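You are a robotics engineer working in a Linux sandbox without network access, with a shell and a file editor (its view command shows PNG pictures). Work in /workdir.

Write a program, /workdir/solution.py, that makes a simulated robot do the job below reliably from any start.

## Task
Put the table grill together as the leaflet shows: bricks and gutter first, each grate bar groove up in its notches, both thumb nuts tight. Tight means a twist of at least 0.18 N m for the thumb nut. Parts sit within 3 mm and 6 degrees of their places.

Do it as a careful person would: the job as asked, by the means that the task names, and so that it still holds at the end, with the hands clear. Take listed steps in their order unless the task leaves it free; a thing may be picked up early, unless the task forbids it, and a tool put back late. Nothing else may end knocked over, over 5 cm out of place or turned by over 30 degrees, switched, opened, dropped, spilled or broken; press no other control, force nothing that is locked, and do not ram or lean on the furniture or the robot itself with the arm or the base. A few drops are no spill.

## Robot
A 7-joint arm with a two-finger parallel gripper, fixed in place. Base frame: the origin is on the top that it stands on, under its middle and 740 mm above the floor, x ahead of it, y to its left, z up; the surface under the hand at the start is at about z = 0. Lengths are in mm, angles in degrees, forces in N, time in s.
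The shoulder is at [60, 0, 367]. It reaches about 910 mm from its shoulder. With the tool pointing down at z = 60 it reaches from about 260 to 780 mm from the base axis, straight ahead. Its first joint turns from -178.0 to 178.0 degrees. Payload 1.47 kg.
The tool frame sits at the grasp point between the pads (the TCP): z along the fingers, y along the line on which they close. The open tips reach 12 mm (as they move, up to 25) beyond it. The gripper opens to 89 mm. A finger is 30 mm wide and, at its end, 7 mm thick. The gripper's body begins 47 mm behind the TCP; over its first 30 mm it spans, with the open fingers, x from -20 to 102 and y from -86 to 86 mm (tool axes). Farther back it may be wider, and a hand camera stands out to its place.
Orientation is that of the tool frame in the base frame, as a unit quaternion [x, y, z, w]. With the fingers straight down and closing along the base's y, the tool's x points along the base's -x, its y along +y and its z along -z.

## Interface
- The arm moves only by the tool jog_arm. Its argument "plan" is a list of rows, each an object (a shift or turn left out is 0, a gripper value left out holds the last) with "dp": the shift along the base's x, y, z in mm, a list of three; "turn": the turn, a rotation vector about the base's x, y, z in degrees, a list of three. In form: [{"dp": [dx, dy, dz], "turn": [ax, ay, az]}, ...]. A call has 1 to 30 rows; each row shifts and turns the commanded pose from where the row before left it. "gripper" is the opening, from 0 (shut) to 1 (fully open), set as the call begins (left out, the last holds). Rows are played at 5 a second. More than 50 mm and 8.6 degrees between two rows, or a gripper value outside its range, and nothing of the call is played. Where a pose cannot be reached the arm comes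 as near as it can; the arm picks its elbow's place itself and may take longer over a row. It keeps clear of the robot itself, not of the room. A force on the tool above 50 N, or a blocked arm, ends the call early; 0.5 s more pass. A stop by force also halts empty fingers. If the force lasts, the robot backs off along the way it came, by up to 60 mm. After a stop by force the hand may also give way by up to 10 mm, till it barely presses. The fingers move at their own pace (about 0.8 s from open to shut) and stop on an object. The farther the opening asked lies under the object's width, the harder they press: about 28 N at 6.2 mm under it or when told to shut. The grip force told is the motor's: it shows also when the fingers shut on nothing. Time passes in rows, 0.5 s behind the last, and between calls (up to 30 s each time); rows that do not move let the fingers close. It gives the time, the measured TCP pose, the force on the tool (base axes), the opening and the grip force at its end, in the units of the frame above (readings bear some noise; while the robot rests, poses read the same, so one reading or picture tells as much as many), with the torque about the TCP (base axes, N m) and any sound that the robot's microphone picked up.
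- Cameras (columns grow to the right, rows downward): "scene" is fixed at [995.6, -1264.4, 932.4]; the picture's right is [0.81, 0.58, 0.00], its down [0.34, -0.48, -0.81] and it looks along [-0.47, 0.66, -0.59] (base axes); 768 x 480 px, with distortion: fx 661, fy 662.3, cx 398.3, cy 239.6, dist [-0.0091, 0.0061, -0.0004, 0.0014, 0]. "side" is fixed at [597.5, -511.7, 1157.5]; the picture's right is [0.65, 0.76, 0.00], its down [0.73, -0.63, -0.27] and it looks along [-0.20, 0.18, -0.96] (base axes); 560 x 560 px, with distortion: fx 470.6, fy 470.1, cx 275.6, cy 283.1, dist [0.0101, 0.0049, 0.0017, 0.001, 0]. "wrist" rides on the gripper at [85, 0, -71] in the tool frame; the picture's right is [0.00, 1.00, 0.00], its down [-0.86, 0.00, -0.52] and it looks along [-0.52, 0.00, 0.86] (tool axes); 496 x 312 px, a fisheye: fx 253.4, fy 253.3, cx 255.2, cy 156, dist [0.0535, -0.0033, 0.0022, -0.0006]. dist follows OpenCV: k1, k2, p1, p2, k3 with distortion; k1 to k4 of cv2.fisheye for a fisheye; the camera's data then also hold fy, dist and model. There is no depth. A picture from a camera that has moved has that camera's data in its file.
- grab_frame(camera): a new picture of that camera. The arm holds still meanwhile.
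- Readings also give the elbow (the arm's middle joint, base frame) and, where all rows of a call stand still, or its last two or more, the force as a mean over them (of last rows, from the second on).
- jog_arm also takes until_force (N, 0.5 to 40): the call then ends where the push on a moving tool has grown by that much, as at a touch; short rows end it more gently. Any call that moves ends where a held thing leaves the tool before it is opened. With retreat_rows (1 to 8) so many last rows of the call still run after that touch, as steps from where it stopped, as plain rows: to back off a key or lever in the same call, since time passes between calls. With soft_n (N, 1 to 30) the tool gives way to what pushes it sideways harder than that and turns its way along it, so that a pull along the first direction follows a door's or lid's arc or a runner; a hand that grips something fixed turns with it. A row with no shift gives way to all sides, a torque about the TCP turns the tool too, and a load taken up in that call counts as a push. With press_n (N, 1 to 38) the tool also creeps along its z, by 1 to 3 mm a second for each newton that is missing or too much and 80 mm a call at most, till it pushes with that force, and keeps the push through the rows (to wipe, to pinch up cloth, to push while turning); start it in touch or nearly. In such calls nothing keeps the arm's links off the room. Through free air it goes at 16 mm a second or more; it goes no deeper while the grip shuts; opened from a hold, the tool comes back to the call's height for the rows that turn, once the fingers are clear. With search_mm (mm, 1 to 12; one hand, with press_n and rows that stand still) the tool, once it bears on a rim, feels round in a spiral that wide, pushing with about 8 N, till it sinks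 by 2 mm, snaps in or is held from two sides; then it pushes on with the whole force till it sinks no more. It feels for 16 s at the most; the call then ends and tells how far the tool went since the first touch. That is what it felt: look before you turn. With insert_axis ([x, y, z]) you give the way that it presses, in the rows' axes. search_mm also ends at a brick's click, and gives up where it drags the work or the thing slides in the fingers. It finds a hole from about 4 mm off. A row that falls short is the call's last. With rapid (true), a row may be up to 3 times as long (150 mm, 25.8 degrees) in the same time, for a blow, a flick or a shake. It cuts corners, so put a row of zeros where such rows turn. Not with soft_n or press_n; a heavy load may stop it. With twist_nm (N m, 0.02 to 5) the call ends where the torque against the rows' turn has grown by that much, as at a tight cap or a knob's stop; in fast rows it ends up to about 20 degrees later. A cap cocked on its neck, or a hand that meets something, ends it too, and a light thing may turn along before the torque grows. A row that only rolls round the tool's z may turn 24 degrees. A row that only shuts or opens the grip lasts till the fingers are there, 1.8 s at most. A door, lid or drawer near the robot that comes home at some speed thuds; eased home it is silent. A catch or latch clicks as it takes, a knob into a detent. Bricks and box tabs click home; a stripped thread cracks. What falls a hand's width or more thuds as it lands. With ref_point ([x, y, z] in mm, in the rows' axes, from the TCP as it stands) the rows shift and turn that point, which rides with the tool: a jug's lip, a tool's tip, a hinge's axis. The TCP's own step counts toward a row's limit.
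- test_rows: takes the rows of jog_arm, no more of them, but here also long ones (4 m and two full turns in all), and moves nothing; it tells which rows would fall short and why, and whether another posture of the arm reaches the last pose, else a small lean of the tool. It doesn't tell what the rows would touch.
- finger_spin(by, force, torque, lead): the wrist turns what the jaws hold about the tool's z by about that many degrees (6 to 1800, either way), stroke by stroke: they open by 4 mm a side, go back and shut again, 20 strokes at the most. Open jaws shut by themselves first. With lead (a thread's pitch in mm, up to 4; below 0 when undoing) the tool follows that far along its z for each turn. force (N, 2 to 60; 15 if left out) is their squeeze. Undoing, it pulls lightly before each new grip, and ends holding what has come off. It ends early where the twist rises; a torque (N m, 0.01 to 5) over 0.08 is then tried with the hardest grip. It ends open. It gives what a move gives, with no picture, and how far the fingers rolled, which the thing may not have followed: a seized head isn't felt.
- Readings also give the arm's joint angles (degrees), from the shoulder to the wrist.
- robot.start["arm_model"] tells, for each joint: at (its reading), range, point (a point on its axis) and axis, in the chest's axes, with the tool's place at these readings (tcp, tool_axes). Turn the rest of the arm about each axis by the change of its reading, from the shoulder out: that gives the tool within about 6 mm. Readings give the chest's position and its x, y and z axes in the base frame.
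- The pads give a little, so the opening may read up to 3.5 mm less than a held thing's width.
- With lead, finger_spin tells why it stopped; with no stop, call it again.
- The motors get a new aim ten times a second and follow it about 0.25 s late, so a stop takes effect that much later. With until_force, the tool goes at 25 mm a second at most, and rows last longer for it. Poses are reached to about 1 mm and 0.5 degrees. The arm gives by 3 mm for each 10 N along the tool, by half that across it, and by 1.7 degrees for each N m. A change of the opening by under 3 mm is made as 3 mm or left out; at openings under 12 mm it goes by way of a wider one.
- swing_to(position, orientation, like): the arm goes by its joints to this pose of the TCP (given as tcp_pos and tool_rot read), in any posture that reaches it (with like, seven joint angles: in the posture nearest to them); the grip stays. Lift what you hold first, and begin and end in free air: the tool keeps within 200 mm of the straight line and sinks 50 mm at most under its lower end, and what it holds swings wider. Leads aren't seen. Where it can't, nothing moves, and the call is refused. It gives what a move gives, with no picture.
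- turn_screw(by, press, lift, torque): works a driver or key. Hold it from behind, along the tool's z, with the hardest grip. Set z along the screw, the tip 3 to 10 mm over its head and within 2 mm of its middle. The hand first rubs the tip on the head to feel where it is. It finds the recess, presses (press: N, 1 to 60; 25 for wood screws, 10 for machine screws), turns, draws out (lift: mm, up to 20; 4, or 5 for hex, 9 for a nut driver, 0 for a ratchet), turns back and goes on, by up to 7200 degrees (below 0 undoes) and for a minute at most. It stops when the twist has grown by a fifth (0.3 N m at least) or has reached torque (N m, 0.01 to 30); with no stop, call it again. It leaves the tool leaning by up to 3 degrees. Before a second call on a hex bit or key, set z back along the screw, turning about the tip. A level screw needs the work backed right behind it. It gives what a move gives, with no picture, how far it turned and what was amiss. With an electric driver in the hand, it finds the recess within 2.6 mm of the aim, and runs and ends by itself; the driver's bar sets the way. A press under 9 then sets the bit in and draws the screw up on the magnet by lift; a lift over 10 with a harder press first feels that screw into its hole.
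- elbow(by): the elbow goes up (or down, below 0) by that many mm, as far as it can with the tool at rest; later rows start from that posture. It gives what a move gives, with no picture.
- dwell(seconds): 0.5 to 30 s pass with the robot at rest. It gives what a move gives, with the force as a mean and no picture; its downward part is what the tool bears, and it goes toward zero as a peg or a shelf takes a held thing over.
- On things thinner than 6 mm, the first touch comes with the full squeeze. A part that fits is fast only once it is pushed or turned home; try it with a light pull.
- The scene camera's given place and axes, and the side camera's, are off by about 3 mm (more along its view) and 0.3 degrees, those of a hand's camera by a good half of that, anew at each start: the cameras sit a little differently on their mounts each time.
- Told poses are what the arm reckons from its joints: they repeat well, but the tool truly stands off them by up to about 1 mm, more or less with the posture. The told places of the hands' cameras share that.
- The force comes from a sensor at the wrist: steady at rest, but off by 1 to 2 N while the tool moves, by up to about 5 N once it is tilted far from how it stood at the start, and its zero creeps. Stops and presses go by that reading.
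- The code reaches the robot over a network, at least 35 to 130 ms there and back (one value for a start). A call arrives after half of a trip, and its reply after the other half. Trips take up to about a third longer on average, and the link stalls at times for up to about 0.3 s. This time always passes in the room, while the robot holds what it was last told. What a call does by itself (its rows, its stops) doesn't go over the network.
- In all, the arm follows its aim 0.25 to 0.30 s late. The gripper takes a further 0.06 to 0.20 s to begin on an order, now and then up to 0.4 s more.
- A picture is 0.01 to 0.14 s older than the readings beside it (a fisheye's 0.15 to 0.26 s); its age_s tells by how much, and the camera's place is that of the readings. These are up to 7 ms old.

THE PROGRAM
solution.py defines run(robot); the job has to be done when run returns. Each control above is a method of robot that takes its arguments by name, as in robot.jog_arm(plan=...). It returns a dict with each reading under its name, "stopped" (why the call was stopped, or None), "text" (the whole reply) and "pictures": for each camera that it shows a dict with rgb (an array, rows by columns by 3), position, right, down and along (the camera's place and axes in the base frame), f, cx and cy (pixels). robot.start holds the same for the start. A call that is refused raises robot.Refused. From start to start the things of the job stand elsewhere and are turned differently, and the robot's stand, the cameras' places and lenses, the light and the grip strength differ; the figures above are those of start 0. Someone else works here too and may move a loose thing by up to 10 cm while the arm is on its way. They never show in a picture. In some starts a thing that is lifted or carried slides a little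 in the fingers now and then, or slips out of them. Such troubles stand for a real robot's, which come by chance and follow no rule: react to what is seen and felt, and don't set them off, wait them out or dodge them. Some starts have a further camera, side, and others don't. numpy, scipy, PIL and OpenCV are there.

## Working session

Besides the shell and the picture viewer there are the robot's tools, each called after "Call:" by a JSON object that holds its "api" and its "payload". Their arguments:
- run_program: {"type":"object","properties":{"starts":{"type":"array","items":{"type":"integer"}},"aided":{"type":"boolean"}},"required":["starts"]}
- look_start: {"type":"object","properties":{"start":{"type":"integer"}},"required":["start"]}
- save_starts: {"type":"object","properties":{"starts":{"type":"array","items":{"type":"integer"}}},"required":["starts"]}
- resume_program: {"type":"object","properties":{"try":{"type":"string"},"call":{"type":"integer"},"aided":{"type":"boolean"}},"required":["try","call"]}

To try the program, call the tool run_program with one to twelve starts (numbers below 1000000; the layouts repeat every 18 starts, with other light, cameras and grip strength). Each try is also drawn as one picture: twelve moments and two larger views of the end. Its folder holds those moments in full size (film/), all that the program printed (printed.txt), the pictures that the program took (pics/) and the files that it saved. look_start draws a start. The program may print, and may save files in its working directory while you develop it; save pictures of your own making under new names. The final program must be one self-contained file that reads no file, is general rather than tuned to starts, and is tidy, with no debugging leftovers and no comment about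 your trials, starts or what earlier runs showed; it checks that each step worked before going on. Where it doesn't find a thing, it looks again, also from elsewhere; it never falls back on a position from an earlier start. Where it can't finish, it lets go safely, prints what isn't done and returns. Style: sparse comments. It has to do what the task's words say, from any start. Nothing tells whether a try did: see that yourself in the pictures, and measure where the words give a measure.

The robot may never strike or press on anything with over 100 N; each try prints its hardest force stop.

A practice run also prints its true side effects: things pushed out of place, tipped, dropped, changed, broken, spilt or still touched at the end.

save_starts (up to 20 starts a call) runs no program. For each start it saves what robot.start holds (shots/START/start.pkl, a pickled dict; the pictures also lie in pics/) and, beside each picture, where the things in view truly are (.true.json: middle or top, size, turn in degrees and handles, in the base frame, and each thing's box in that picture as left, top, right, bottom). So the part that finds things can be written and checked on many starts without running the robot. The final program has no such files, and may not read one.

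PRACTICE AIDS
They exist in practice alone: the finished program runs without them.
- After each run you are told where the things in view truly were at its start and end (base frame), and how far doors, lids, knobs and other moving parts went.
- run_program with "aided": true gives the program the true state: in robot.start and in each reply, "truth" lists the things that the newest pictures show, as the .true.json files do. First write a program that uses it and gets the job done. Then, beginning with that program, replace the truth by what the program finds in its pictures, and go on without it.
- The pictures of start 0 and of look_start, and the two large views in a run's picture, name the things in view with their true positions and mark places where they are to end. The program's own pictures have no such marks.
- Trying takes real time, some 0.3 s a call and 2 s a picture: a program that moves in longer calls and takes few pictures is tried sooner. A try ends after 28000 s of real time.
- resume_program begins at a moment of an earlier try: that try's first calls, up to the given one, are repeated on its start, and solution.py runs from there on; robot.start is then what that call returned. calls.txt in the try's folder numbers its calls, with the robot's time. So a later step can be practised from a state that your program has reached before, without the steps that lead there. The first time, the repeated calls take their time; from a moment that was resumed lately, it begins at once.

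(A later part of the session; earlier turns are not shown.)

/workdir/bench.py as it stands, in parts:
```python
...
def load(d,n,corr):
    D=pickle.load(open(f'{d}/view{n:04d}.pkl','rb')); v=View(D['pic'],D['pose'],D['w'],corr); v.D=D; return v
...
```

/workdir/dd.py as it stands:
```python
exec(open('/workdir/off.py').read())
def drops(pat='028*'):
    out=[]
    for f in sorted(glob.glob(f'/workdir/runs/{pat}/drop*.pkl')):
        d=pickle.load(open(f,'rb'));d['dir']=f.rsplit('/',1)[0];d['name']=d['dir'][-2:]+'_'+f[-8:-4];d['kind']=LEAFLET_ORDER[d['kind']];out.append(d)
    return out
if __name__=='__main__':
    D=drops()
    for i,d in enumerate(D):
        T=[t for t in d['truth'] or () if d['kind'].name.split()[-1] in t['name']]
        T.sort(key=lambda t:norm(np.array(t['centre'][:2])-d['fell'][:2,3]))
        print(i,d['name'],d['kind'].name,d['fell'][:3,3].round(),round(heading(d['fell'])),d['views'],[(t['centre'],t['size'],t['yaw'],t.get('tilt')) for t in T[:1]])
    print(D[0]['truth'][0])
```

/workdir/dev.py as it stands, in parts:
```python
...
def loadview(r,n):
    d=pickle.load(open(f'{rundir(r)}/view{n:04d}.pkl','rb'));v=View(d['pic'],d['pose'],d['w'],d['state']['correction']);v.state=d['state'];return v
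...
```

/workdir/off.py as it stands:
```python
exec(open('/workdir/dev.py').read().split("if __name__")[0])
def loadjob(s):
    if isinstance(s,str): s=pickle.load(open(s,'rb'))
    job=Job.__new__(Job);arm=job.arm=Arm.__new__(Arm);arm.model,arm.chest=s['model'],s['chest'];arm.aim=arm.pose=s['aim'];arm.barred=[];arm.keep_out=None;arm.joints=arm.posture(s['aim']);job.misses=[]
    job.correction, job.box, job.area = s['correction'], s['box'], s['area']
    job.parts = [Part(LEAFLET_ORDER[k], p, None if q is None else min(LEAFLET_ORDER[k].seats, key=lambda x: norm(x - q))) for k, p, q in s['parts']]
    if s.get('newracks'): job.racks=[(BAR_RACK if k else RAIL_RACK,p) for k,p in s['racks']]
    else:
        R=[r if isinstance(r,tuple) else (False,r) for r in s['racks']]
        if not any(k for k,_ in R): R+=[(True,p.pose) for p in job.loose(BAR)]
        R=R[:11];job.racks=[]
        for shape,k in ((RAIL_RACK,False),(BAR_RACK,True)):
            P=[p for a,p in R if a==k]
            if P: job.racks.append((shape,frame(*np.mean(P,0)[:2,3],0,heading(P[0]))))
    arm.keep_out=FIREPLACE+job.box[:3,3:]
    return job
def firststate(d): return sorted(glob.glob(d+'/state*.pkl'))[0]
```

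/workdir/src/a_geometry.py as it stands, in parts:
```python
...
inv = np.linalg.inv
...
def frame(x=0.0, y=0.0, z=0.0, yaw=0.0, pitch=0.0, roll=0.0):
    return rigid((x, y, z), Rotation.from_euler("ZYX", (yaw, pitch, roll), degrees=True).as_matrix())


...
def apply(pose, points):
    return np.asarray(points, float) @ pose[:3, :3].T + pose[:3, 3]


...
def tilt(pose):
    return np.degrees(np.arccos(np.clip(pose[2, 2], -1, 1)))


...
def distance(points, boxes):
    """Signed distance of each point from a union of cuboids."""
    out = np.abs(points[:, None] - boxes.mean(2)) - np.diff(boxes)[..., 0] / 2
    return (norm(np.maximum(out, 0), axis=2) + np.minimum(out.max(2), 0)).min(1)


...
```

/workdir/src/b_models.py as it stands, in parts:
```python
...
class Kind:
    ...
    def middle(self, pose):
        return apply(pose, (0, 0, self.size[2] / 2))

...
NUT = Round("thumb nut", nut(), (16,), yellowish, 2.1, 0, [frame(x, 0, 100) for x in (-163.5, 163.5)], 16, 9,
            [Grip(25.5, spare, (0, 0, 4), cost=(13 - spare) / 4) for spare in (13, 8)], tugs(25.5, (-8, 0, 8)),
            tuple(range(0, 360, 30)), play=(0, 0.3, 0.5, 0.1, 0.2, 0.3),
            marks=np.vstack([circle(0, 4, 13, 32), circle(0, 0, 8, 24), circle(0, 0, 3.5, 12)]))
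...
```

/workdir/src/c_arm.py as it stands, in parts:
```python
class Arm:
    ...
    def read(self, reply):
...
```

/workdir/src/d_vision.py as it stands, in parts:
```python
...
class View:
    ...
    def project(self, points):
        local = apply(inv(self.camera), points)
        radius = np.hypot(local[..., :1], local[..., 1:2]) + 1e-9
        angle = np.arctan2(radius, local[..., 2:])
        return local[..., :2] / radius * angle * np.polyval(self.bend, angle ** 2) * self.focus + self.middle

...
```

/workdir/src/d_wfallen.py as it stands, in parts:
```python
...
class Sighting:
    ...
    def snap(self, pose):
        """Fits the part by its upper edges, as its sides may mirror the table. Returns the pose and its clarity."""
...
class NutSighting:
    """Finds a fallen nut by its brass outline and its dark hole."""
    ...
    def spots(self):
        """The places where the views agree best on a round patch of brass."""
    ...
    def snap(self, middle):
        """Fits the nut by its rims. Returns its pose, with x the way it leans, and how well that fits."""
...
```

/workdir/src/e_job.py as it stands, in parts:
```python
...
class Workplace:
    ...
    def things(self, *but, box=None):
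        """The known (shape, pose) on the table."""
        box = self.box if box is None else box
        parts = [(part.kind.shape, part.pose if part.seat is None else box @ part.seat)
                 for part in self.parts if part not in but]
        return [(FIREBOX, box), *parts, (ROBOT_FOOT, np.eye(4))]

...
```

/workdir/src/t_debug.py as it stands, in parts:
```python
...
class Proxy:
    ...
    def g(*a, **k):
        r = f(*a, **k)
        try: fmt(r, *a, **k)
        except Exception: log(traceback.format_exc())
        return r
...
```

```bash
cd /workdir; cat se.py | head -60; ls runs/*/drop*.pkl | wc -l; cat > nn.py <<'E'
"""all nut sightings offline: top scores"""
import os
os.environ['OMP_NUM_THREADS']=os.environ['OPENBLAS_NUM_THREADS']='1'
exec(open('/workdir/off.py').read())
def one(f):
    r=f.split('/')[-2];d=pickle.load(open(f,'rb'))
    try:
        V=[loadview(r,k) for k in d['views']]
        if len(V)<2: return None
        job=loadjob(V[0].state);part=job.parts[d['part']]
    except Exception as e: return None
    S=NutSighting(V,NUT,d['fell'],job.things(part)+job.racks)
    fits=[(s,m) for s,m in map(S.settle,S.spots()) if all(distance(apply(inv(pose), m[None, :3, 3]), shape.solid)[0] > 2 for shape, pose in S.things)]
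    fits.sort(key=lambda f:-f[0])
    if not fits: return None
    s,m=fits[0]
    sn=[S.snap(g@frame(pitch=flip)) for g in (m,frame(*m[:3,3])) for flip in (0,180)]
    return f"{r[:3]}_{r[9:]}:{f[-8:-4]} {s:.2f} {m[:3,3].round().astype(int)} t{tilt(m):.0f} | "+' '.join(f'{c:.2f}/t{tilt(p):.0f}/z{NUT.middle(p)[2]:.0f}' for p,c in sn)
F=[f for f in sorted(glob.glob('/workdir/runs/*/drop*.pkl')) if pickle.load(open(f,'rb'))['kind']==6]
print(len(F))
from multiprocessing import Pool
with Pool(2) as p: R=[x for x in p.map(one,F,1) if x]
open('nn.txt','w').write('\n'.join(R));print(*R,sep='\n')
E
time python nn.py
```

```text
"""se.py PATS [kindfilter]: re-run sightings offline"""
import os,sys
os.environ['OMP_NUM_THREADS']=os.environ['OPENBLAS_NUM_THREADS']='1'
exec(open('/workdir/dd.py').read().split("if __name__")[0]); cv2.setNumThreads(1)
def truthof(d,p):
    kind=d['kind'];T=[t for t in d['truth'] or () if kind.name.split()[-1] in t['name']]
    return min(T,key=lambda t:norm(np.array(t['centre'])-kind.middle(p)),default=None)
def build(d):
    V=[loadview(d['dir'],n) for n in d['views']]
    if len(V)<2: return None
    job=loadjob(V[0].state);job.racks=loadjob(firststate(d['dir'])).racks
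    things=job.things(job.parts[d['part']])+job.racks
    return Sighting(V,d['kind'],d['fell'],things)
def one(d):
    t0=time.time();S=build(d);kind=d['kind'];key=d['dir'].split('/')[-1].replace('start','')+':'+d['name'][3:].lstrip('0')
    if S is None: return key,None,key+' few views'
    F=S.discover()
    if not F: return key,None,f'{key} {kind.name[-6:]} none'
    p,c=S.settle([p for _,p in F[:2]]);t=truthof(d,p);m=kind.middle(p)
    e=t and norm(np.array(t['centre'])-m);old=d['found']
    s=f"{key} {kind.name[-6:]} {F[0][0]:.2f}+{c:.2f} {m.round().astype(int)} t{tilt(p):.0f} ov{S.overlap(p):.0f}"+(f" e{e:.0f}/t{t['tilt']}" if t else '')+(' old none' if old is False else f" old d{norm(kind.middle(old)-m):.0f} t{tilt(old):.0f}")+f' {time.time()-t0:.0f}s'
    return key,(p if F[0][0]+c>1.05 else None),s
if __name__=='__main__':
    import multiprocessing as mp
    D=[];seen=set()
    for pat in sys.argv[1].split(','):
        for d in drops(pat+'*'):
            if len(sys.argv)>2 and not any(k in d['kind'].name for k in sys.argv[2].split(',')): continue
            k=(d['dir'],d['kind'].name,tuple((d['fell'][:3,3]/12).round()))
            if k not in seen: seen.add(k);D.append(d)
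    R=mp.Pool(2).map(one,D,1);pickle.dump({k:p for k,p,_ in R},open('/workdir/se.pkl','wb'))
    open('/workdir/se.txt','w').write('\n'.join(s for _,_,s in R)+'\n');print(len(R))
1222
275
034_44:0949 0.39 [ 244 -226    4] t81 | 0.00/t81/z3 0.00/t99/z4 0.00/t0/z2 0.00/t180/z6
034_44:0959 0.39 [ 297 -196   77] t40 | 0.31/t43/z76 0.36/t142/z80 0.24/t2/z75 0.29/t173/z76
034_44:0980 0.24 [ 182 -265   15] t51 | 0.00/t51/z14 0.00/t129/z17 0.00/t0/z13 0.00/t180/z17
034_44:1001 0.16 [ 209 -192   72] t50 | 0.00/t50/z71 0.00/t130/z74 0.00/t0/z70 0.00/t176/z73
034_44:1011 0.24 [ 224 -239   65] t58 | 0.00/t57/z64 0.00/t123/z66 0.33/t2/z63 0.30/t178/z68
034_46:1463 0.86 [ 293 -233   89] t68 | 0.49/t74/z90 0.56/t104/z85 0.48/t17/z85 0.51/t156/z89
034_46:1473 0.47 [ 294 -410   92] t46 | 0.49/t38/z88 0.49/t138/z97 0.60/t25/z91 0.50/t164/z96
034_46:1500 0.42 [ 372 -230   88] t110 | 0.44/t101/z86 0.41/t75/z87 0.41/t5/z84 0.40/t178/z85
034_46:1510 0.51 [ 351 -259   54] t65 | 0.00/t63/z53 0.00/t114/z54 0.30/t0/z51 0.28/t180/z56
034_46:1540 0.39 [ 354 -201   73] t103 | 0.63/t109/z74 0.56/t65/z72 0.72/t2/z72 0.59/t177/z75
034_46:1550 0.57 [ 370 -233   88] t94 | 0.51/t91/z89 0.38/t90/z89 0.40/t7/z88 0.44/t173/z87
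034_46:1571 0.54 [ 380 -235  116] t97 | 0.48/t99/z119 0.43/t72/z115 0.47/t8/z115 0.47/t164/z119
034_46:1581 0.59 [ 277 -270   69] t64 | 0.00/t64/z69 0.00/t116/z70 0.00/t0/z67 0.00/t180/z71
034_46:1601 0.57 [ 297 -233   98] t113 | 0.46/t123/z98 0.45/t53/z96 0.40/t9/z91 0.39/t177/z96
034_46:1611 0.39 [245  54  29] t88 | 0.49/t88/z32 0.51/t84/z30 0.43/t10/z20 0.39/t167/z24
034_46:1632 0.36 [ 279 -168   82] t105 | 0.00/t94/z79 0.51/t83/z79 0.43/t5/z80 0.41/t178/z82
034_46:1642 0.38 [ 278 -165   94] t65 | 0.38/t71/z91 0.49/t101/z96 0.40/t22/z88 0.49/t162/z93
034_46:1668 1.40 [ 360 -147  104] t36 | 0.75/t33/z104 0.50/t144/z107 0.68/t24/z102 0.47/t177/z106
034_46:1678 1.47 [ 361 -147  108] t37 | 0.84/t28/z103 0.55/t151/z106 0.84/t27/z103 0.47/t174/z109
034_46:1694 0.92 [ 361 -147  106] t43 | 0.76/t42/z104 0.54/t144/z110 0.75/t17/z103 0.53/t177/z110
034_46:1704 1.06 [ 359 -147  106] t28 | 0.81/t34/z103 0.49/t153/z105 0.80/t33/z103 0.45/t167/z109
034_46:1725 1.53 [ 360 -146  108] t52 | 0.74/t42/z104 0.52/t137/z111 0.50/t6/z105 0.50/t171/z111
034_46:1735 1.51 [ 360 -146  106] t22 | 0.75/t30/z104 0.47/t153/z107 0.75/t29/z104 0.44/t172/z110
034_46:1755 0.32 [251 -37  26] t34 | 0.56/t46/z29 0.60/t136/z24 0.55/t9/z18 0.55/t165/z24
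034_46:1765 0.39 [257  61  19] t55 | 0.74/t65/z19 0.63/t112/z15 0.42/t1/z17 0.38/t176/z19
034_46:1786 1.02 [ 361 -147  107] t50 | 0.75/t40/z104 0.55/t142/z107 0.84/t27/z103 0.45/t172/z111
034_46:1796 1.53 [ 360 -147  105] t35 | 0.72/t36/z105 0.49/t145/z110 0.73/t28/z104 0.45/t173/z111
034_46:1817 0.97 [ 361 -146  108] t42 | 0.77/t32/z103 0.53/t148/z110 0.53/t14/z106 0.49/t166/z111
034_46:1827 0.35 [246  68  10] t66 | 0.79/t64/z11 0.51/t102/z13 0.46/t6/z6 0.44/t173/z14
034_46:1848 1.01 [ 361 -146  107] t47 | 0.77/t32/z103 0.53/t141/z108 0.82/t26/z102 0.53/t170/z109
034_46:1858 0.48 [252  69  14] t52 | 0.80/t64/z15 0.58/t112/z12 0.45/t8/z10 0.43/t172/z16
034_46:1879 1.47 [ 360 -146  108] t50 | 0.75/t39/z103 0.49/t136/z113 0.54/t9/z105 0.50/t169/z110
034_46:1889 1.51 [ 360 -147  105] t27 | 0.71/t29/z103 0.47/t155/z107 0.71/t27/z103 0.47/t168/z110
034_46:1909 1.49 [ 361 -147  108] t49 | 0.76/t33/z104 0.55/t146/z109 0.78/t28/z104 0.45/t172/z109
034_46:1919 1.14 [ 360 -148  105] t28 | 0.83/t34/z104 0.49/t151/z106 0.78/t28/z103 0.43/t164/z108
034_46:1939 0.58 [ 360 -147  106] t36 | 0.91/t30/z103 0.58/t152/z107 0.90/t26/z104 0.50/t167/z109
034_46:1949 0.40 [241  73  19] t111 | 0.51/t108/z20 0.46/t59/z20 0.46/t9/z17 0.43/t164/z20
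039_55:1195 1.42 [ 360 -411  107] t34 | 0.76/t32/z107 0.51/t145/z110 0.61/t15/z102 0.40/t178/z109
039_55:1205 0.93 [ 358 -412  108] t29 | 0.81/t36/z107 0.53/t140/z109 0.69/t16/z102 0.48/t172/z108
039_55:1215 1.08 [ 360 -411  109] t38 | 0.87/t33/z107 0.52/t147/z110 0.86/t30/z107 0.44/t171/z112
039_55:1230 1.22 [ 360 -412  108] t39 | 0.77/t34/z106 0.55/t145/z109 0.77/t32/z106 0.45/t172/z107
039_55:1240 1.41 [ 359 -412  108] t37 | 0.75/t34/z107 0.49/t146/z111 0.58/t17/z103 0.42/t170/z110
039_55:1250 0.55 [ 254 -447   95] t56 | 0.34/t72/z96 0.40/t101/z95 0.30/t12/z88 0.35/t177/z89
039_55:1260 0.91 [ 360 -411  107] t32 | 0.83/t32/z106 0.66/t147/z110 0.50/t4/z104 0.51/t174/z110
039_55:1270 1.08 [ 359 -410  105] t26 | 0.78/t32/z107 0.63/t146/z109 0.59/t6/z99 0.54/t174/z108
039_55:1280 0.95 [ 360 -412  109] t60 | 0.75/t50/z108 0.46/t115/z108 0.56/t10/z108 0.50/t172/z110
039_55:1290 0.86 [ 359 -412  109] t47 | 0.80/t34/z107 0.60/t147/z113 0.69/t16/z111 0.49/t168/z114
039_55:1300 0.38 [ 252 -448  105] t72 | 0.35/t78/z106 0.44/t92/z102 0.44/t19/z107 0.39/t174/z107
039_55:1310 1.20 [ 359 -411  108] t28 | 0.78/t33/z107 0.65/t144/z110 0.63/t11/z103 0.55/t174/z108
039_56:1276 1.54 [ 253 -483  109] t16 | 0.63/t21/z108 0.74/t179/z108 0.64/t4/z105 0.74/t177/z108
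039_56:1286 0.89 [ 255 -482  110] t25 | 0.70/t24/z105 0.60/t157/z109 0.63/t5/z102 0.76/t180/z107
039_56:1296 1.00 [ 254 -482  110] t26 | 0.65/t20/z107 0.57/t153/z112 0.69/t16/z108 0.63/t168/z107
039_56:1306 1.52 [ 254 -482  108] t17 | 0.74/t12/z107 0.77/t179/z108 0.72/t3/z104 0.77/t178/z108
039_56:1316 1.39 [ 253 -483  110] t22 | 0.58/t24/z107 0.54/t150/z109 0.63/t20/z107 0.74/t179/z107
039_56:1326 0.45 [ 254 -483  105] t163 | 0.78/t171/z106 0.71/t9/z102 0.80/t9/z101 0.79/t170/z106
039_56:1336 1.49 [ 254 -482  108] t15 | 0.66/t19/z108 0.79/t175/z108 0.79/t5/z103 0.81/t176/z107
039_56:1346 1.50 [ 254 -483  108] t11 | 0.69/t6/z103 0.76/t178/z107 0.70/t6/z103 0.76/t178/z107
039_56:1356 0.30 [ 257 -482  107] t81 | 0.75/t85/z107 0.71/t92/z105 0.79/t3/z104 0.86/t176/z109
039_56:1371 0.89 [ 254 -482  111] t22 | 0.65/t21/z106 0.64/t157/z110 0.69/t18/z110 0.77/t178/z109
039_56:1381 0.59 [ 252 -481  105] t169 | 0.81/t177/z107 0.81/t4/z104 0.83/t4/z103 0.81/t177/z107
039_59:1562 0.82 [586 -97   4] t4 | 0.70/t8/z1 0.66/t171/z5 0.71/t8/z1 0.68/t170/z6
039_59:1572 1.38 [585 -98   7] t13 | 0.69/t14/z7 0.69/t180/z10 0.73/t9/z5 0.69/t179/z10
039_59:1663 1.48 [ 489 -110    6] t174 | 0.67/t175/z8 0.70/t8/z6 0.70/t8/z5 0.65/t175/z8
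039_59:1673 1.35 [ 489 -110    7] t2 | 0.75/t5/z5 0.75/t176/z8 0.75/t5/z5 0.75/t176/z8
040_58:0978 1.56 [ 478 -243   11] t16 | 0.86/t4/z8 0.54/t177/z11 0.86/t3/z8 0.54/t178/z11
040_58:0988 1.57 [ 477 -243   12] t13 | 0.87/t4/z8 0.55/t175/z12 0.88/t5/z8 0.56/t174/z12
040_58:1011 0.49 [ 340 -404   18] t76 | 0.00/t76/z17 0.00/t104/z18 0.00/t0/z16 0.00/t180/z20
040_58:1021 0.39 [435 -61  22] t19 | 0.84/t40/z14 0.77/t146/z19 0.58/t13/z18 0.53/t170/z21
040_58:1031 0.44 [ 303 -204   12] t80 | 0.00/t80/z12 0.00/t100/z13 0.00/t0/z10 0.00/t180/z14
040_58:1041 0.33 [ 325 -253   38] t48 | 0.00/t48/z37 0.50/t132/z40 0.00/t0/z36 0.67/t177/z41
040_58:1051 0.51 [ 233 -209   22] t59 | 0.00/t59/z21 0.00/t121/z23 0.00/t0/z20 0.00/t180/z24
040_58:1061 0.57 [ 263 -374   21] t89 | 0.00/t89/z21 0.00/t91/z21 0.00/t0/z19 0.28/t180/z23
040_58:1071 0.57 [ 285 -419   88] t53 | 0.35/t45/z81 0.39/t139/z85 0.34/t19/z82 0.42/t167/z87
040_58:1081 0.28 [ 383 -422  100] t82 | 0.43/t85/z97 0.38/t91/z99 0.44/t17/z100 0.38/t161/z103
040_58:1091 0.45 [ 285 -212    4] t101 | 0.00/t101/z4 0.00/t79/z4 0.00/t0/z2 0.00/t180/z6
040_58:1101 0.25 [449 -55  29] t65 | 0.42/t61/z27 0.45/t114/z31 0.44/t10/z28 0.39/t179/z29
040_58:1111 0.56 [ 265 -172   89] t44 | 0.36/t53/z85 0.41/t129/z90 0.37/t10/z87 0.43/t154/z92
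040_58:1121 0.48 [ 279 -353   94] t55 | 0.42/t65/z92 0.48/t112/z97 0.45/t5/z94 0.44/t167/z98
040_58:1131 0.38 [ 272 -420   95] t43 | 0.53/t59/z95 0.48/t116/z95 0.42/t21/z92 0.39/t170/z95
040_58:1141 0.24 [ 511 -684    8] t38 | 0.67/t47/z7 0.52/t125/z6 0.27/t1/z7 0.35/t177/z8
040_58:1164 1.55 [ 365 -408  109] t24 | 0.76/t15/z105 0.48/t162/z109 0.75/t15/z105 0.47/t163/z109
040_58:1174 1.50 [ 365 -409  111] t17 | 0.72/t19/z106 0.42/t161/z111 0.72/t19/z106 0.44/t171/z110
040_58:1193 1.51 [ 367 -410  109] t20 | 0.75/t14/z106 0.33/t157/z112 0.74/t16/z106 0.45/t164/z110
040_58:1203 1.56 [ 368 -409  110] t9 | 0.76/t17/z106 0.45/t167/z110 0.74/t17/z106 0.45/t167/z110
040_58:1232 1.57 [ 492 -209   12] t11 | 0.87/t6/z8 0.54/t175/z12 0.85/t5/z8 0.54/t176/z12
040_58:1242 1.57 [ 492 -209   11] t11 | 0.85/t5/z7 0.52/t172/z10 0.83/t3/z7 0.53/t174/z10
041_0:0111 0.69 [411 -70  30] t55 | 0.45/t66/z29 0.54/t112/z28 0.47/t16/z29 0.50/t152/z33
041_0:0121 0.75 [ 517 -242   15] t139 | 0.41/t121/z12 0.49/t57/z13 0.54/t12/z10 0.45/t166/z20
041_0:0131 0.85 [411 -70  31] t64 | 0.47/t68/z28 0.48/t110/z30 0.44/t13/z31 0.53/t153/z32
041_0:0156 0.57 [316 -20  52] t79 | 0.48/t79/z51 0.51/t102/z52 0.35/t19/z46 0.37/t155/z51
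041_0:0166 0.71 [292  -6  28] t80 | 0.47/t86/z27 0.60/t97/z30 0.31/t10/z25 0.36/t163/z32
041_0:0186 0.74 [270 -51  33] t71 | 0.44/t75/z32 0.60/t113/z32 0.39/t9/z33 0.45/t150/z35
041_0:0196 0.56 [294 -57  29] t90 | 0.40/t81/z28 0.56/t96/z26 0.36/t7/z26 0.36/t169/z32
041_0:0216 0.65 [351 -69  32] t65 | 0.56/t67/z32 0.47/t110/z33 0.37/t10/z29 0.38/t168/z32
041_0:0226 0.79 [ 518 -242   13] t59 | 0.40/t48/z10 0.41/t128/z10 0.48/t12/z9 0.46/t156/z15
041_0:0236 0.83 [ 518 -242   11] t95 | 0.45/t91/z12 0.39/t89/z12 0.45/t10/z7 0.46/t169/z12
041_0:0257 0.70 [ 510 -248   20] t76 | 0.42/t76/z19 0.34/t108/z16 0.45/t12/z15 0.44/t159/z21
041_0:0267 0.70 [ 512 -247   15] t84 | 0.47/t83/z14 0.41/t107/z12 0.44/t3/z6 0.44/t174/z13
041_0:0277 0.79 [ 510 -246   19] t46 | 0.51/t36/z15 0.43/t145/z18 0.53/t5/z12 0.45/t172/z19
041_0:0287 0.79 [ 516 -254   14] t127 | 0.47/t132/z14 0.46/t47/z9 0.53/t2/z8 0.50/t174/z10
041_0:0297 0.81 [ 510 -250   11] t109 | 0.42/t106/z12 0.40/t64/z10 0.45/t11/z5 0.45/t156/z15
041_0:0307 0.77 [ 509 -249   15] t107 | 0.45/t96/z7 0.42/t74/z17 0.47/t6/z11 0.40/t170/z20
041_0:0328 0.71 [ 503 -257   18] t96 | 0.52/t108/z14 0.45/t72/z17 0.38/t10/z13 0.45/t168/z18
041_0:0338 0.70 [ 502 -257   16] t91 | 0.42/t86/z16 0.33/t99/z14 0.43/t13/z17 0.44/t176/z17
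041_0:0348 0.60 [359 -63  31] t78 | 0.33/t80/z30 0.34/t101/z34 0.38/t4/z27 0.37/t177/z35
041_0:0358 0.68 [287 -62  32] t44 | 0.47/t48/z33 0.58/t127/z31 0.44/t18/z32 0.48/t153/z31
041_0:0368 0.18 [ 508 -317   18] t68 | 0.17/t63/z21 0.31/t99/z16 0.30/t2/z13 0.22/t171/z15
041_0:0378 0.80 [ 501 -258   16] t59 | 0.61/t41/z10 0.52/t134/z12 0.51/t6/z14 0.50/t165/z17
041_0:0388 0.75 [443 -75  28] t35 | 0.52/t48/z30 0.48/t127/z25 0.42/t6/z28 0.49/t160/z33
041_0:0409 0.62 [295 -61  31] t73 | 0.41/t79/z28 0.45/t86/z24 0.39/t7/z29 0.37/t169/z32
041_0:0419 0.60 [289 -50  27] t66 | 0.46/t72/z23 0.43/t99/z22 0.37/t8/z27 0.41/t168/z32
041_0:0429 0.59 [288 -49  28] t38 | 0.50/t59/z31 0.48/t123/z29 0.37/t16/z29 0.39/t158/z30
041_0:0439 0.52 [291 -17  29] t78 | 0.24/t87/z27 0.38/t97/z23 0.30/t12/z29 0.43/t143/z28
041_0:0449 0.59 [405 -73  24] t82 | 0.36/t91/z23 0.32/t73/z19 0.42/t9/z26 0.41/t169/z27
041_0:0459 0.58 [315 -65  30] t28 | 0.63/t54/z30 0.56/t130/z29 0.42/t11/z30 0.34/t167/z32
041_0:0469 0.56 [263 -60  25] t30 | 0.38/t44/z25 0.41/t153/z28 0.38/t4/z27 0.37/t164/z28
041_0:0502 1.58 [ 440 -169   11] t10 | 0.82/t3/z9 0.52/t178/z12 0.83/t3/z9 0.52/t178/z12
041_0:0525 1.29 [ 394 -186   12] t4 | 0.77/t5/z8 0.56/t174/z10 0.77/t6/z8 0.55/t173/z11
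041_0:0535 0.84 [ 394 -188   11] t22 | 0.84/t12/z9 0.59/t166/z12 0.87/t2/z8 0.60/t178/z11
041_0:0545 0.97 [ 393 -187   13] t24 | 0.82/t13/z9 0.55/t166/z14 0.82/t3/z8 0.55/t175/z14
041_0:0555 0.85 [ 393 -187   10] t26 | 0.79/t22/z8 0.55/t164/z10 0.79/t1/z6 0.56/t170/z9
041_0:0565 1.10 [ 394 -187   11] t16 | 0.86/t2/z9 0.57/t168/z15 0.87/t5/z8 0.60/t174/z11
041_0:0575 1.08 [ 394 -187   11] t17 | 0.73/t7/z9 0.50/t168/z14 0.75/t7/z9 0.50/t173/z12
041_0:0585 1.00 [ 394 -186   10] t7 | 0.84/t15/z9 0.57/t173/z10 0.84/t8/z8 0.56/t176/z10
041_0:0595 1.06 [ 394 -188   12] t19 | 0.84/t9/z9 0.56/t165/z16 0.88/t2/z9 0.59/t179/z12
041_0:0618 1.11 [ 395 -188   13] t2 | 0.82/t5/z8 0.55/t172/z10 0.83/t6/z8 0.55/t170/z10
041_0:0628 0.87 [ 394 -188    8] t17 | 0.80/t13/z7 0.53/t162/z11 0.80/t7/z6 0.55/t172/z10
041_0:0651 1.15 [ 394 -188   11] t22 | 0.80/t3/z7 0.46/t137/z16 0.82/t4/z6 0.57/t178/z10
041_0:0661 1.25 [ 395 -187   11] t4 | 0.84/t1/z8 0.57/t179/z11 0.83/t4/z8 0.58/t177/z11
041_1:0098 1.36 [ 455 -242   14] t16 | 0.77/t5/z9 0.46/t176/z12 0.78/t4/z9 0.47/t176/z12
041_1:0108 1.34 [ 455 -242   13] t13 | 0.79/t3/z9 0.47/t179/z12 0.80/t1/z9 0.47/t178/z12
041_1:0122 1.39 [ 455 -242   12] t16 | 0.79/t1/z8 0.49/t178/z12 0.79/t3/z8 0.49/t178/z12
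041_1:0132 1.41 [ 455 -242   12] t13 | 0.79/t4/z9 0.42/t166/z17 0.81/t5/z9 0.51/t175/z13
041_1:0146 1.34 [ 455 -243   13] t27 | 0.76/t8/z10 0.45/t169/z14 0.79/t2/z9 0.49/t176/z12
041_1:0178 1.58 [ 493 -223   13] t18 | 0.83/t3/z9 0.52/t175/z11 0.83/t3/z9 0.52/t176/z11
041_1:0188 1.56 [ 492 -223   11] t11 | 0.76/t1/z8 0.49/t176/z10 0.76/t3/z8 0.49/t175/z10
041_1:0211 1.53 [ 427 -275   14] t12 | 0.87/t3/z9 0.54/t178/z13 0.86/t2/z9 0.55/t178/z13
041_1:0221 1.52 [ 428 -276   13] t16 | 0.82/t3/z8 0.49/t176/z12 0.82/t3/z8 0.49/t177/z12
041_1:0244 0.80 [ 441 -295   20] t89 | 0.45/t92/z21 0.44/t92/z21 0.45/t22/z18 0.47/t158/z22
041_1:0254 0.74 [ 440 -296   13] t72 | 0.44/t72/z10 0.41/t118/z14 0.48/t13/z9 0.41/t171/z18
041_1:0282 1.57 [ 427 -275   12] t16 | 0.84/t5/z8 0.50/t177/z11 0.84/t5/z8 0.51/t176/z12
041_1:0292 1.54 [ 427 -275   14] t10 | 0.89/t2/z10 0.54/t178/z14 0.89/t2/z10 0.54/t178/z14
041_1:0321 1.58 [ 432 -159   12] t12 | 0.78/t5/z9 0.47/t175/z10 0.78/t6/z9 0.48/t176/z11
041_1:0369 1.51 [ 502 -158    6] t6 | 0.79/t10/z4 0.76/t178/z7 0.79/t10/z4 0.75/t178/z7
041_1:0379 1.58 [ 503 -158    9] t11 | 0.81/t5/z4 0.81/t179/z8 0.81/t5/z5 0.80/t179/z8
041_1:0454 1.56 [ 503 -159    7] t2 | 0.78/t5/z4 0.78/t179/z7 0.77/t4/z3 0.78/t179/z7
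041_1:0469 1.58 [ 503 -158    6] t5 | 0.77/t6/z4 0.78/t179/z8 0.76/t6/z4 0.78/t178/z8
041_1:0479 1.46 [ 503 -158    6] t170 | 0.77/t178/z9 0.79/t4/z5 0.79/t7/z5 0.78/t178/z9
041_1:0494 1.53 [ 503 -159    6] t4 | 0.79/t5/z4 0.76/t178/z8 0.80/t6/z4 0.75/t178/z8
041_1:0504 1.58 [ 503 -158    8] t5 | 0.77/t7/z5 0.80/t178/z8 0.80/t7/z5 0.79/t179/z8
041_1:0528 1.58 [ 516 -158    6] t6 | 0.73/t3/z3 0.81/t177/z7 0.75/t4/z3 0.80/t177/z7
041_1:0543 1.19 [471 -88   9] t13 | 0.72/t25/z8 0.62/t161/z12 0.79/t8/z3 0.71/t179/z8
041_1:0553 1.56 [471 -88   9] t17 | 0.71/t17/z8 0.79/t179/z7 0.77/t8/z4 0.78/t178/z7
041_1:0574 1.56 [472 -74   8] t7 | 0.70/t7/z4 0.77/t177/z7 0.70/t6/z4 0.76/t176/z7
041_1:0626 1.55 [ 502 -158   11] t12 | 0.80/t3/z8 0.51/t177/z10 0.79/t4/z8 0.51/t176/z10
041_1:0636 1.58 [ 502 -158   14] t6 | 0.88/t3/z9 0.52/t178/z12 0.88/t3/z9 0.53/t179/z12
041_1:0665 1.56 [ 438 -340   13] t10 | 0.85/t2/z9 0.52/t177/z12 0.84/t4/z9 0.52/t176/z12
041_1:0675 1.57 [ 438 -340   14] t11 | 0.83/t2/z9 0.51/t178/z13 0.83/t2/z9 0.51/t178/z13
041_1:0718 1.34 [ 511 -164    4] t178 | 0.74/t178/z5 0.72/t8/z1 0.71/t6/z1 0.73/t179/z6
041_1:0728 1.58 [ 511 -165    8] t7 | 0.73/t10/z4 0.77/t175/z8 0.72/t9/z4 0.77/t176/z8
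041_1:0776 1.56 [ 503 -158   11] t11 | 0.75/t6/z8 0.48/t176/z10 0.74/t6/z8 0.50/t177/z9
041_1:0786 1.58 [ 503 -157   12] t12 | 0.79/t4/z10 0.48/t179/z13 0.80/t4/z9 0.48/t179/z12
041_1:0815 1.57 [ 438 -340   13] t16 | 0.83/t1/z9 0.50/t177/z13 0.83/t2/z9 0.49/t178/z13
041_1:0825 1.56 [ 438 -340   13] t10 | 0.81/t4/z9 0.49/t180/z12 0.80/t3/z9 0.49/t179/z12
041_1:0848 1.56 [ 425 -317   14] t12 | 0.85/t2/z9 0.53/t178/z12 0.87/t1/z9 0.53/t178/z12
041_1:0858 1.56 [ 425 -317   13] t14 | 0.82/t1/z9 0.46/t169/z14 0.83/t2/z9 0.50/t178/z12
041_1:0881 1.58 [ 407 -286    9] t19 | 0.79/t7/z3 0.79/t178/z7 0.80/t6/z3 0.78/t180/z7
041_1:0891 1.57 [ 407 -287   10] t16 | 0.75/t7/z5 0.79/t178/z8 0.77/t4/z4 0.80/t180/z8
041_1:0920 1.58 [ 468 -204    8] t13 | 0.78/t3/z3 0.80/t178/z7 0.78/t4/z3 0.81/t178/z7
041_1:0930 1.55 [ 468 -205    8] t5 | 0.74/t0/z3 0.82/t179/z7 0.76/t1/z3 0.82/t179/z7
041_1:0978 1.57 [ 503 -158   10] t6 | 0.82/t2/z7 0.51/t178/z10 0.80/t3/z7 0.51/t180/z11
041_1:1007 1.58 [ 438 -340   13] t17 | 0.82/t4/z9 0.51/t175/z12 0.80/t3/z9 0.50/t176/z12
041_1:1017 1.56 [ 438 -340   13] t12 | 0.81/t2/z9 0.50/t179/z13 0.81/t1/z9 0.49/t179/z13
041_2:0095 1.58 [ 507 -221   12] t5 | 0.86/t3/z7 0.54/t178/z10 0.86/t1/z7 0.54/t178/z10
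041_2:0118 1.57 [ 507 -221   12] t15 | 0.90/t4/z8 0.56/t176/z11 0.89/t2/z8 0.56/t178/z11
041_2:0141 1.58 [ 505 -229   11] t4 | 0.89/t3/z7 0.54/t179/z11 0.87/t3/z8 0.54/t179/z11
041_2:0184 1.59 [ 424 -146   12] t8 | 0.87/t2/z8 0.55/t179/z11 0.87/t3/z8 0.54/t179/z11
041_2:0207 1.59 [ 431 -142   12] t12 | 0.91/t5/z9 0.56/t176/z13 0.91/t4/z9 0.56/t176/z13
041_2:0217 1.57 [ 431 -142   11] t14 | 0.82/t2/z8 0.50/t178/z12 0.82/t4/z8 0.49/t178/z12
041_2:0240 0.78 [ 407 -146   18] t87 | 0.46/t81/z17 0.42/t101/z18 0.44/t6/z8 0.48/t175/z14
041_2:0303 0.75 [ 500 -175   11] t112 | 0.47/t114/z12 0.42/t66/z11 0.45/t4/z6 0.46/t173/z9
041_2:0313 0.74 [ 501 -176   17] t89 | 0.48/t101/z16 0.41/t106/z15 0.44/t8/z9 0.46/t175/z12
041_2:0692 0.72 [ 500 -175   20] t88 | 0.39/t81/z17 0.30/t96/z22 0.41/t9/z15 0.39/t172/z19
041_2:0702 0.65 [326 -18  24] t60 | 0.58/t62/z28 0.56/t105/z26 0.57/t24/z23 0.56/t154/z31
041_2:0712 0.74 [ 498 -177   22] t100 | 0.42/t89/z23 0.37/t94/z24 0.37/t28/z15 0.49/t157/z17
041_2:0722 0.75 [ 499 -176   16] t91 | 0.42/t95/z13 0.38/t110/z14 0.48/t21/z11 0.44/t160/z18
041_2:0743 0.70 [ 504 -180   20] t75 | 0.42/t67/z20 0.40/t111/z15 0.46/t13/z16 0.41/t170/z19
041_2:0753 0.81 [ 497 -175   20] t65 | 0.42/t72/z21 0.48/t117/z22 0.63/t10/z19 0.56/t163/z23
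041_2:0763 0.70 [386 -10  18] t53 | 0.50/t61/z22 0.44/t108/z20 0.46/t9/z16 0.55/t171/z23
041_2:0773 0.70 [ 494 -176   20] t74 | 0.55/t71/z19 0.52/t110/z21 0.57/t18/z13 0.55/t158/z22
041_2:0783 0.59 [ 500 -173    3] t57 | 0.50/t57/z-2 0.50/t134/z1 0.58/t7/z1 0.54/t177/z5
041_2:0793 0.70 [295 -22  22] t87 | 0.33/t105/z20 0.49/t99/z20 0.37/t10/z16 0.39/t171/z25
041_2:0803 0.57 [324 -61  21] t84 | 0.51/t85/z27 0.41/t99/z23 0.46/t9/z20 0.45/t162/z26
041_2:0813 0.76 [ 493 -177   19] t85 | 0.53/t84/z21 0.48/t97/z21 0.59/t18/z15 0.51/t152/z24
041_2:0823 0.71 [ 504 -181   16] t88 | 0.46/t88/z14 0.47/t94/z12 0.45/t24/z15 0.46/t158/z17
041_2:0852 1.58 [ 391 -317   12] t15 | 0.85/t7/z8 0.53/t174/z12 0.85/t7/z9 0.53/t174/z12
041_2:0862 1.58 [ 391 -316   12] t16 | 0.83/t2/z8 0.53/t174/z10 0.83/t1/z8 0.54/t175/z10
041_3:0098 1.39 [ 406 -309    9] t15 | 0.76/t21/z7 0.86/t179/z9 0.79/t10/z8 0.86/t178/z9
041_3:0108 1.43 [ 406 -309    6] t8 | 0.82/t11/z6 0.87/t176/z8 0.82/t10/z6 0.87/t176/z8
041_3:0136 1.53 [ 409 -283    7] t10 | 0.76/t6/z4 0.82/t179/z8 0.76/t4/z4 0.82/t179/z8
041_3:0184 1.57 [ 475 -215   10] t11 | 0.83/t1/z7 0.53/t179/z10 0.82/t2/z7 0.52/t176/z10
041_3:0194 1.54 [ 474 -215   11] t13 | 0.85/t3/z7 0.54/t180/z11 0.85/t3/z7 0.54/t178/z11
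041_3:0217 0.69 [ 484 -192   20] t81 | 0.44/t86/z22 0.42/t106/z16 0.40/t9/z12 0.43/t157/z20
041_3:0227 0.63 [410 -76  32] t45 | 0.37/t56/z35 0.40/t118/z35 0.46/t48/z33 0.44/t143/z33
041_3:0237 0.62 [ 480 -191   15] t77 | 0.44/t83/z15 0.45/t108/z13 0.51/t3/z13 0.50/t164/z18
041_3:0247 0.73 [ 473 -197   18] t89 | 0.54/t85/z17 0.41/t97/z21 0.51/t7/z16 0.46/t165/z22
041_3:0257 0.64 [ 410 -122   28] t47 | 0.28/t48/z31 0.31/t125/z33 0.27/t13/z29 0.38/t160/z30
041_3:0267 0.57 [ 479 -195   11] t51 | 0.63/t47/z13 0.59/t133/z16 0.67/t4/z13 0.58/t177/z18
041_3:0277 0.69 [ 479 -199   20] t57 | 0.42/t56/z19 0.48/t121/z15 0.52/t18/z19 0.50/t162/z23
041_3:0287 0.60 [ 331 -103   24] t53 | 0.37/t54/z27 0.34/t113/z26 0.41/t5/z25 0.40/t168/z31
041_3:0297 0.75 [ 475 -197   15] t76 | 0.57/t81/z13 0.57/t97/z14 0.61/t17/z13 0.51/t168/z17
041_3:0307 0.68 [ 481 -190   16] t89 | 0.47/t77/z18 0.43/t95/z16 0.39/t11/z14 0.41/t170/z15
041_3:0340 1.56 [ 430 -208   11] t16 | 0.84/t2/z7 0.52/t177/z10 0.84/t3/z7 0.53/t176/z11
041_3:0350 1.57 [ 430 -209   11] t11 | 0.83/t1/z7 0.52/t179/z10 0.81/t0/z7 0.51/t179/z10
041_4:0108 1.52 [ 470 -202    8] t173 | 0.82/t177/z7 0.78/t6/z3 0.77/t5/z3 0.82/t177/z7
041_4:0118 1.47 [ 469 -203    8] t9 | 0.79/t5/z5 0.79/t178/z8 0.78/t5/z5 0.79/t178/z8
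041_4:0170 1.50 [ 452 -125   12] t10 | 0.79/t6/z9 0.51/t173/z13 0.78/t5/z9 0.51/t173/z13
041_4:0180 1.51 [ 452 -125   12] t10 | 0.81/t4/z8 0.53/t177/z10 0.81/t6/z8 0.52/t178/z10
041_4:0203 1.47 [ 464 -125   12] t11 | 0.77/t6/z8 0.51/t170/z12 0.78/t7/z8 0.50/t167/z13
041_4:0213 1.51 [ 464 -125   14] t8 | 0.84/t5/z9 0.55/t176/z12 0.84/t7/z9 0.54/t175/z12
041_4:0236 1.46 [ 464 -126   12] t15 | 0.81/t2/z8 0.50/t166/z13 0.82/t2/z8 0.52/t177/z13
041_4:0279 1.51 [ 483 -169   14] t7 | 0.83/t5/z8 0.53/t176/z12 0.83/t5/z8 0.53/t176/z12
041_4:0289 1.49 [ 483 -168   12] t13 | 0.80/t1/z9 0.50/t167/z14 0.82/t2/z9 0.51/t177/z13
041_4:0312 1.55 [ 471 -151    8] t4 | 0.77/t8/z4 0.77/t175/z8 0.78/t11/z4 0.77/t175/z8
041_4:0360 1.51 [ 451 -124   12] t10 | 0.78/t7/z7 0.50/t175/z11 0.79/t8/z7 0.51/t173/z11
041_4:0370 1.53 [ 451 -124   14] t7 | 0.86/t3/z9 0.53/t176/z13 0.86/t4/z9 0.53/t176/z13
041_4:0393 1.42 [352 -95  10] t13 | 0.73/t22/z7 0.63/t161/z10 0.75/t6/z2 0.74/t178/z8
041_4:0403 1.06 [351 -96   8] t14 | 0.75/t7/z3 0.78/t175/z7 0.73/t4/z3 0.78/t177/z7
041_4:0435 1.45 [399 -98   9] t8 | 0.77/t6/z3 0.78/t179/z7 0.77/t6/z4 0.78/t179/z7
041_4:0445 1.51 [399 -98  10] t15 | 0.73/t4/z5 0.76/t178/z8 0.75/t8/z5 0.78/t178/z8
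041_4:0464 1.51 [ 406 -102    9] t19 | 0.72/t26/z7 0.62/t154/z12 0.72/t3/z4 0.74/t178/z7
041_4:0474 1.54 [ 405 -102    9] t12 | 0.72/t3/z4 0.82/t178/z8 0.74/t3/z4 0.82/t178/z8
041_4:0514 1.36 [ 466 -104    9] t11 | 0.74/t19/z10 0.75/t178/z8 0.73/t6/z5 0.73/t179/z8
041_4:0524 1.51 [ 466 -104    9] t22 | 0.72/t14/z6 0.61/t152/z14 0.78/t9/z3 0.77/t179/z7
041_4:0576 1.49 [ 452 -125   11] t11 | 0.82/t5/z8 0.50/t176/z12 0.82/t4/z8 0.50/t177/z12
041_5:0095 1.48 [ 500 -260    9] t13 | 0.78/t6/z5 0.76/t178/z8 0.79/t4/z4 0.76/t178/z8
041_5:0105 1.42 [ 500 -261    7] t6 | 0.76/t7/z5 0.74/t178/z9 0.76/t8/z5 0.74/t178/z9
041_5:0134 1.57 [ 468 -258    7] t6 | 0.71/t3/z3 0.77/t179/z7 0.72/t4/z3 0.77/t179/z7
041_5:0144 1.47 [ 467 -257    8] t2 | 0.80/t3/z4 0.80/t178/z8 0.79/t3/z4 0.80/t178/z9
041_5:0192 1.59 [ 471 -213   11] t6 | 0.77/t4/z9 0.47/t177/z12 0.77/t0/z9 0.47/t178/z13
041_5:0215 1.28 [ 445 -307   11] t18 | 0.76/t7/z9 0.46/t168/z15 0.79/t8/z9 0.49/t170/z12
041_5:0225 1.59 [ 445 -307   11] t11 | 0.87/t2/z9 0.53/t178/z13 0.86/t2/z9 0.52/t178/z13
041_5:0248 1.45 [ 438 -318   10] t10 | 0.82/t4/z8 0.51/t178/z12 0.82/t5/z8 0.50/t177/z12
041_5:0258 1.33 [ 438 -317   10] t17 | 0.75/t2/z8 0.44/t170/z13 0.77/t7/z8 0.48/t174/z9
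041_5:0281 1.48 [ 448 -306   11] t13 | 0.84/t0/z8 0.53/t178/z12 0.84/t1/z8 0.54/t178/z12
041_5:0291 1.45 [ 449 -306   11] t12 | 0.82/t6/z9 0.49/t177/z13 0.82/t6/z9 0.49/t177/z12
041_5:0334 1.40 [ 504 -231    9] t9 | 0.80/t6/z4 0.78/t179/z8 0.80/t6/z4 0.78/t179/z8
041_5:0344 1.48 [ 505 -232    7] t4 | 0.83/t4/z5 0.80/t178/z9 0.84/t3/z5 0.80/t179/z9
041_5:0392 1.58 [ 471 -212   11] t6 | 0.81/t5/z8 0.50/t176/z12 0.81/t4/z8 0.50/t177/z12
041_5:0402 1.53 [ 471 -212   11] t15 | 0.74/t6/z8 0.47/t174/z12 0.76/t5/z8 0.47/t179/z11
041_5:0426 1.40 [ 486 -213   10] t15 | 0.81/t3/z9 0.52/t178/z11 0.81/t3/z9 0.52/t177/z11
041_5:0436 1.57 [ 486 -213   12] t10 | 0.83/t1/z9 0.50/t178/z12 0.83/t1/z9 0.49/t179/z12
041_5:0459 1.55 [ 463 -172    8] t6 | 0.78/t2/z3 0.79/t177/z7 0.79/t1/z3 0.80/t177/z7
041_5:0469 1.57 [ 463 -172    6] t3 | 0.76/t2/z3 0.79/t177/z7 0.74/t3/z2 0.79/t178/z7
041_5:0517 1.59 [ 471 -212   11] t6 | 0.82/t4/z8 0.51/t176/z12 0.82/t3/z8 0.50/t176/z12
041_5:0527 1.58 [ 471 -212   12] t9 | 0.83/t1/z9 0.48/t178/z13 0.82/t2/z9 0.48/t179/z12
041_5:0556 1.52 [ 464 -301   12] t13 | 0.81/t1/z9 0.50/t178/z12 0.82/t2/z9 0.50/t178/z12
041_5:0579 1.58 [ 461 -297   13] t10 | 0.82/t5/z8 0.50/t176/z12 0.80/t3/z8 0.51/t178/z12
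046_76:1362 0.65 [ 490 -225   17] t81 | 0.36/t81/z17 0.40/t106/z16 0.43/t13/z15 0.38/t165/z19
046_76:1372 0.64 [ 491 -225   16] t56 | 0.40/t55/z17 0.42/t117/z14 0.51/t5/z14 0.46/t175/z18
046_76:1382 0.59 [ 249 -177   93] t77 | 0.37/t65/z91 0.44/t99/z89 0.37/t12/z95 0.37/t159/z92
046_76:1392 0.64 [ 482 -226   16] t121 | 0.44/t118/z21 0.52/t58/z19 0.53/t4/z15 0.51/t165/z22
046_76:1402 0.61 [ 490 -228   21] t93 | 0.37/t104/z25 0.32/t89/z24 0.42/t6/z18 0.40/t174/z18
046_76:1412 0.77 [ 491 -227   17] t43 | 0.48/t40/z16 0.38/t142/z19 0.48/t24/z15 0.47/t163/z17
046_76:1422 0.67 [ 490 -226   19] t78 | 0.45/t91/z21 0.40/t103/z15 0.47/t10/z14 0.39/t166/z19
046_76:1432 0.47 [ 489 -224   16] t113 | 0.34/t112/z21 0.49/t67/z15 0.47/t5/z11 0.42/t164/z16
046_76:1442 0.70 [ 481 -226   18] t54 | 0.45/t75/z16 0.46/t117/z18 0.53/t6/z19 0.50/t173/z22
046_76:1452 0.53 [ 271 -422   94] t43 | 0.28/t49/z92 0.32/t130/z97 0.34/t7/z91 0.37/t162/z94
046_78:0679 1.55 [ 514 -232   12] t14 | 0.85/t3/z8 0.53/t178/z11 0.86/t2/z8 0.53/t178/z10
real	6m9.834s
user	11m36.763s
sys	0m29.277s
```

```bash
cd /workdir; rm -f v/a.png; cat > nv.py <<'E'
exec(open('/workdir/off.py').read())
rows=[]
for r,n,p in (('046_start76',1362,(489,-226)),('041_start0',236,(518,-242)),('041_start1',244,(441,-295)),('041_start2',240,(407,-146)),('041_start2',303,(500,-175)),('041_start3',217,(484,-192))):
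    d=pickle.load(open(f'runs/{r}/drop{n:04d}.pkl','rb'));V=[loadview(r,k) for k in d['views']]
    job=loadjob(V[0].state);part=job.parts[d['part']]
    S=NutSighting(V,NUT,d['fell'],job.things(part)+job.racks)
    row=[]
    for v,l in zip(V,S.layers):
        x,y=v.project(np.array([[*p,12.]]))[0].round().astype(int)
        row+=[cv2.resize(im[y-20:y+20,x-20:x+20],None,fx=4,fy=4,interpolation=cv2.INTER_CUBIC) for im in (v.image[...,::-1].astype(np.uint8),np.dstack([l[...,0]*255]*3).astype(np.uint8))]
    rows.append(np.hstack(row))
cv2.imwrite('v/a.png',np.vstack(rows))
E
python nv.py
```

```text
(no output)
```

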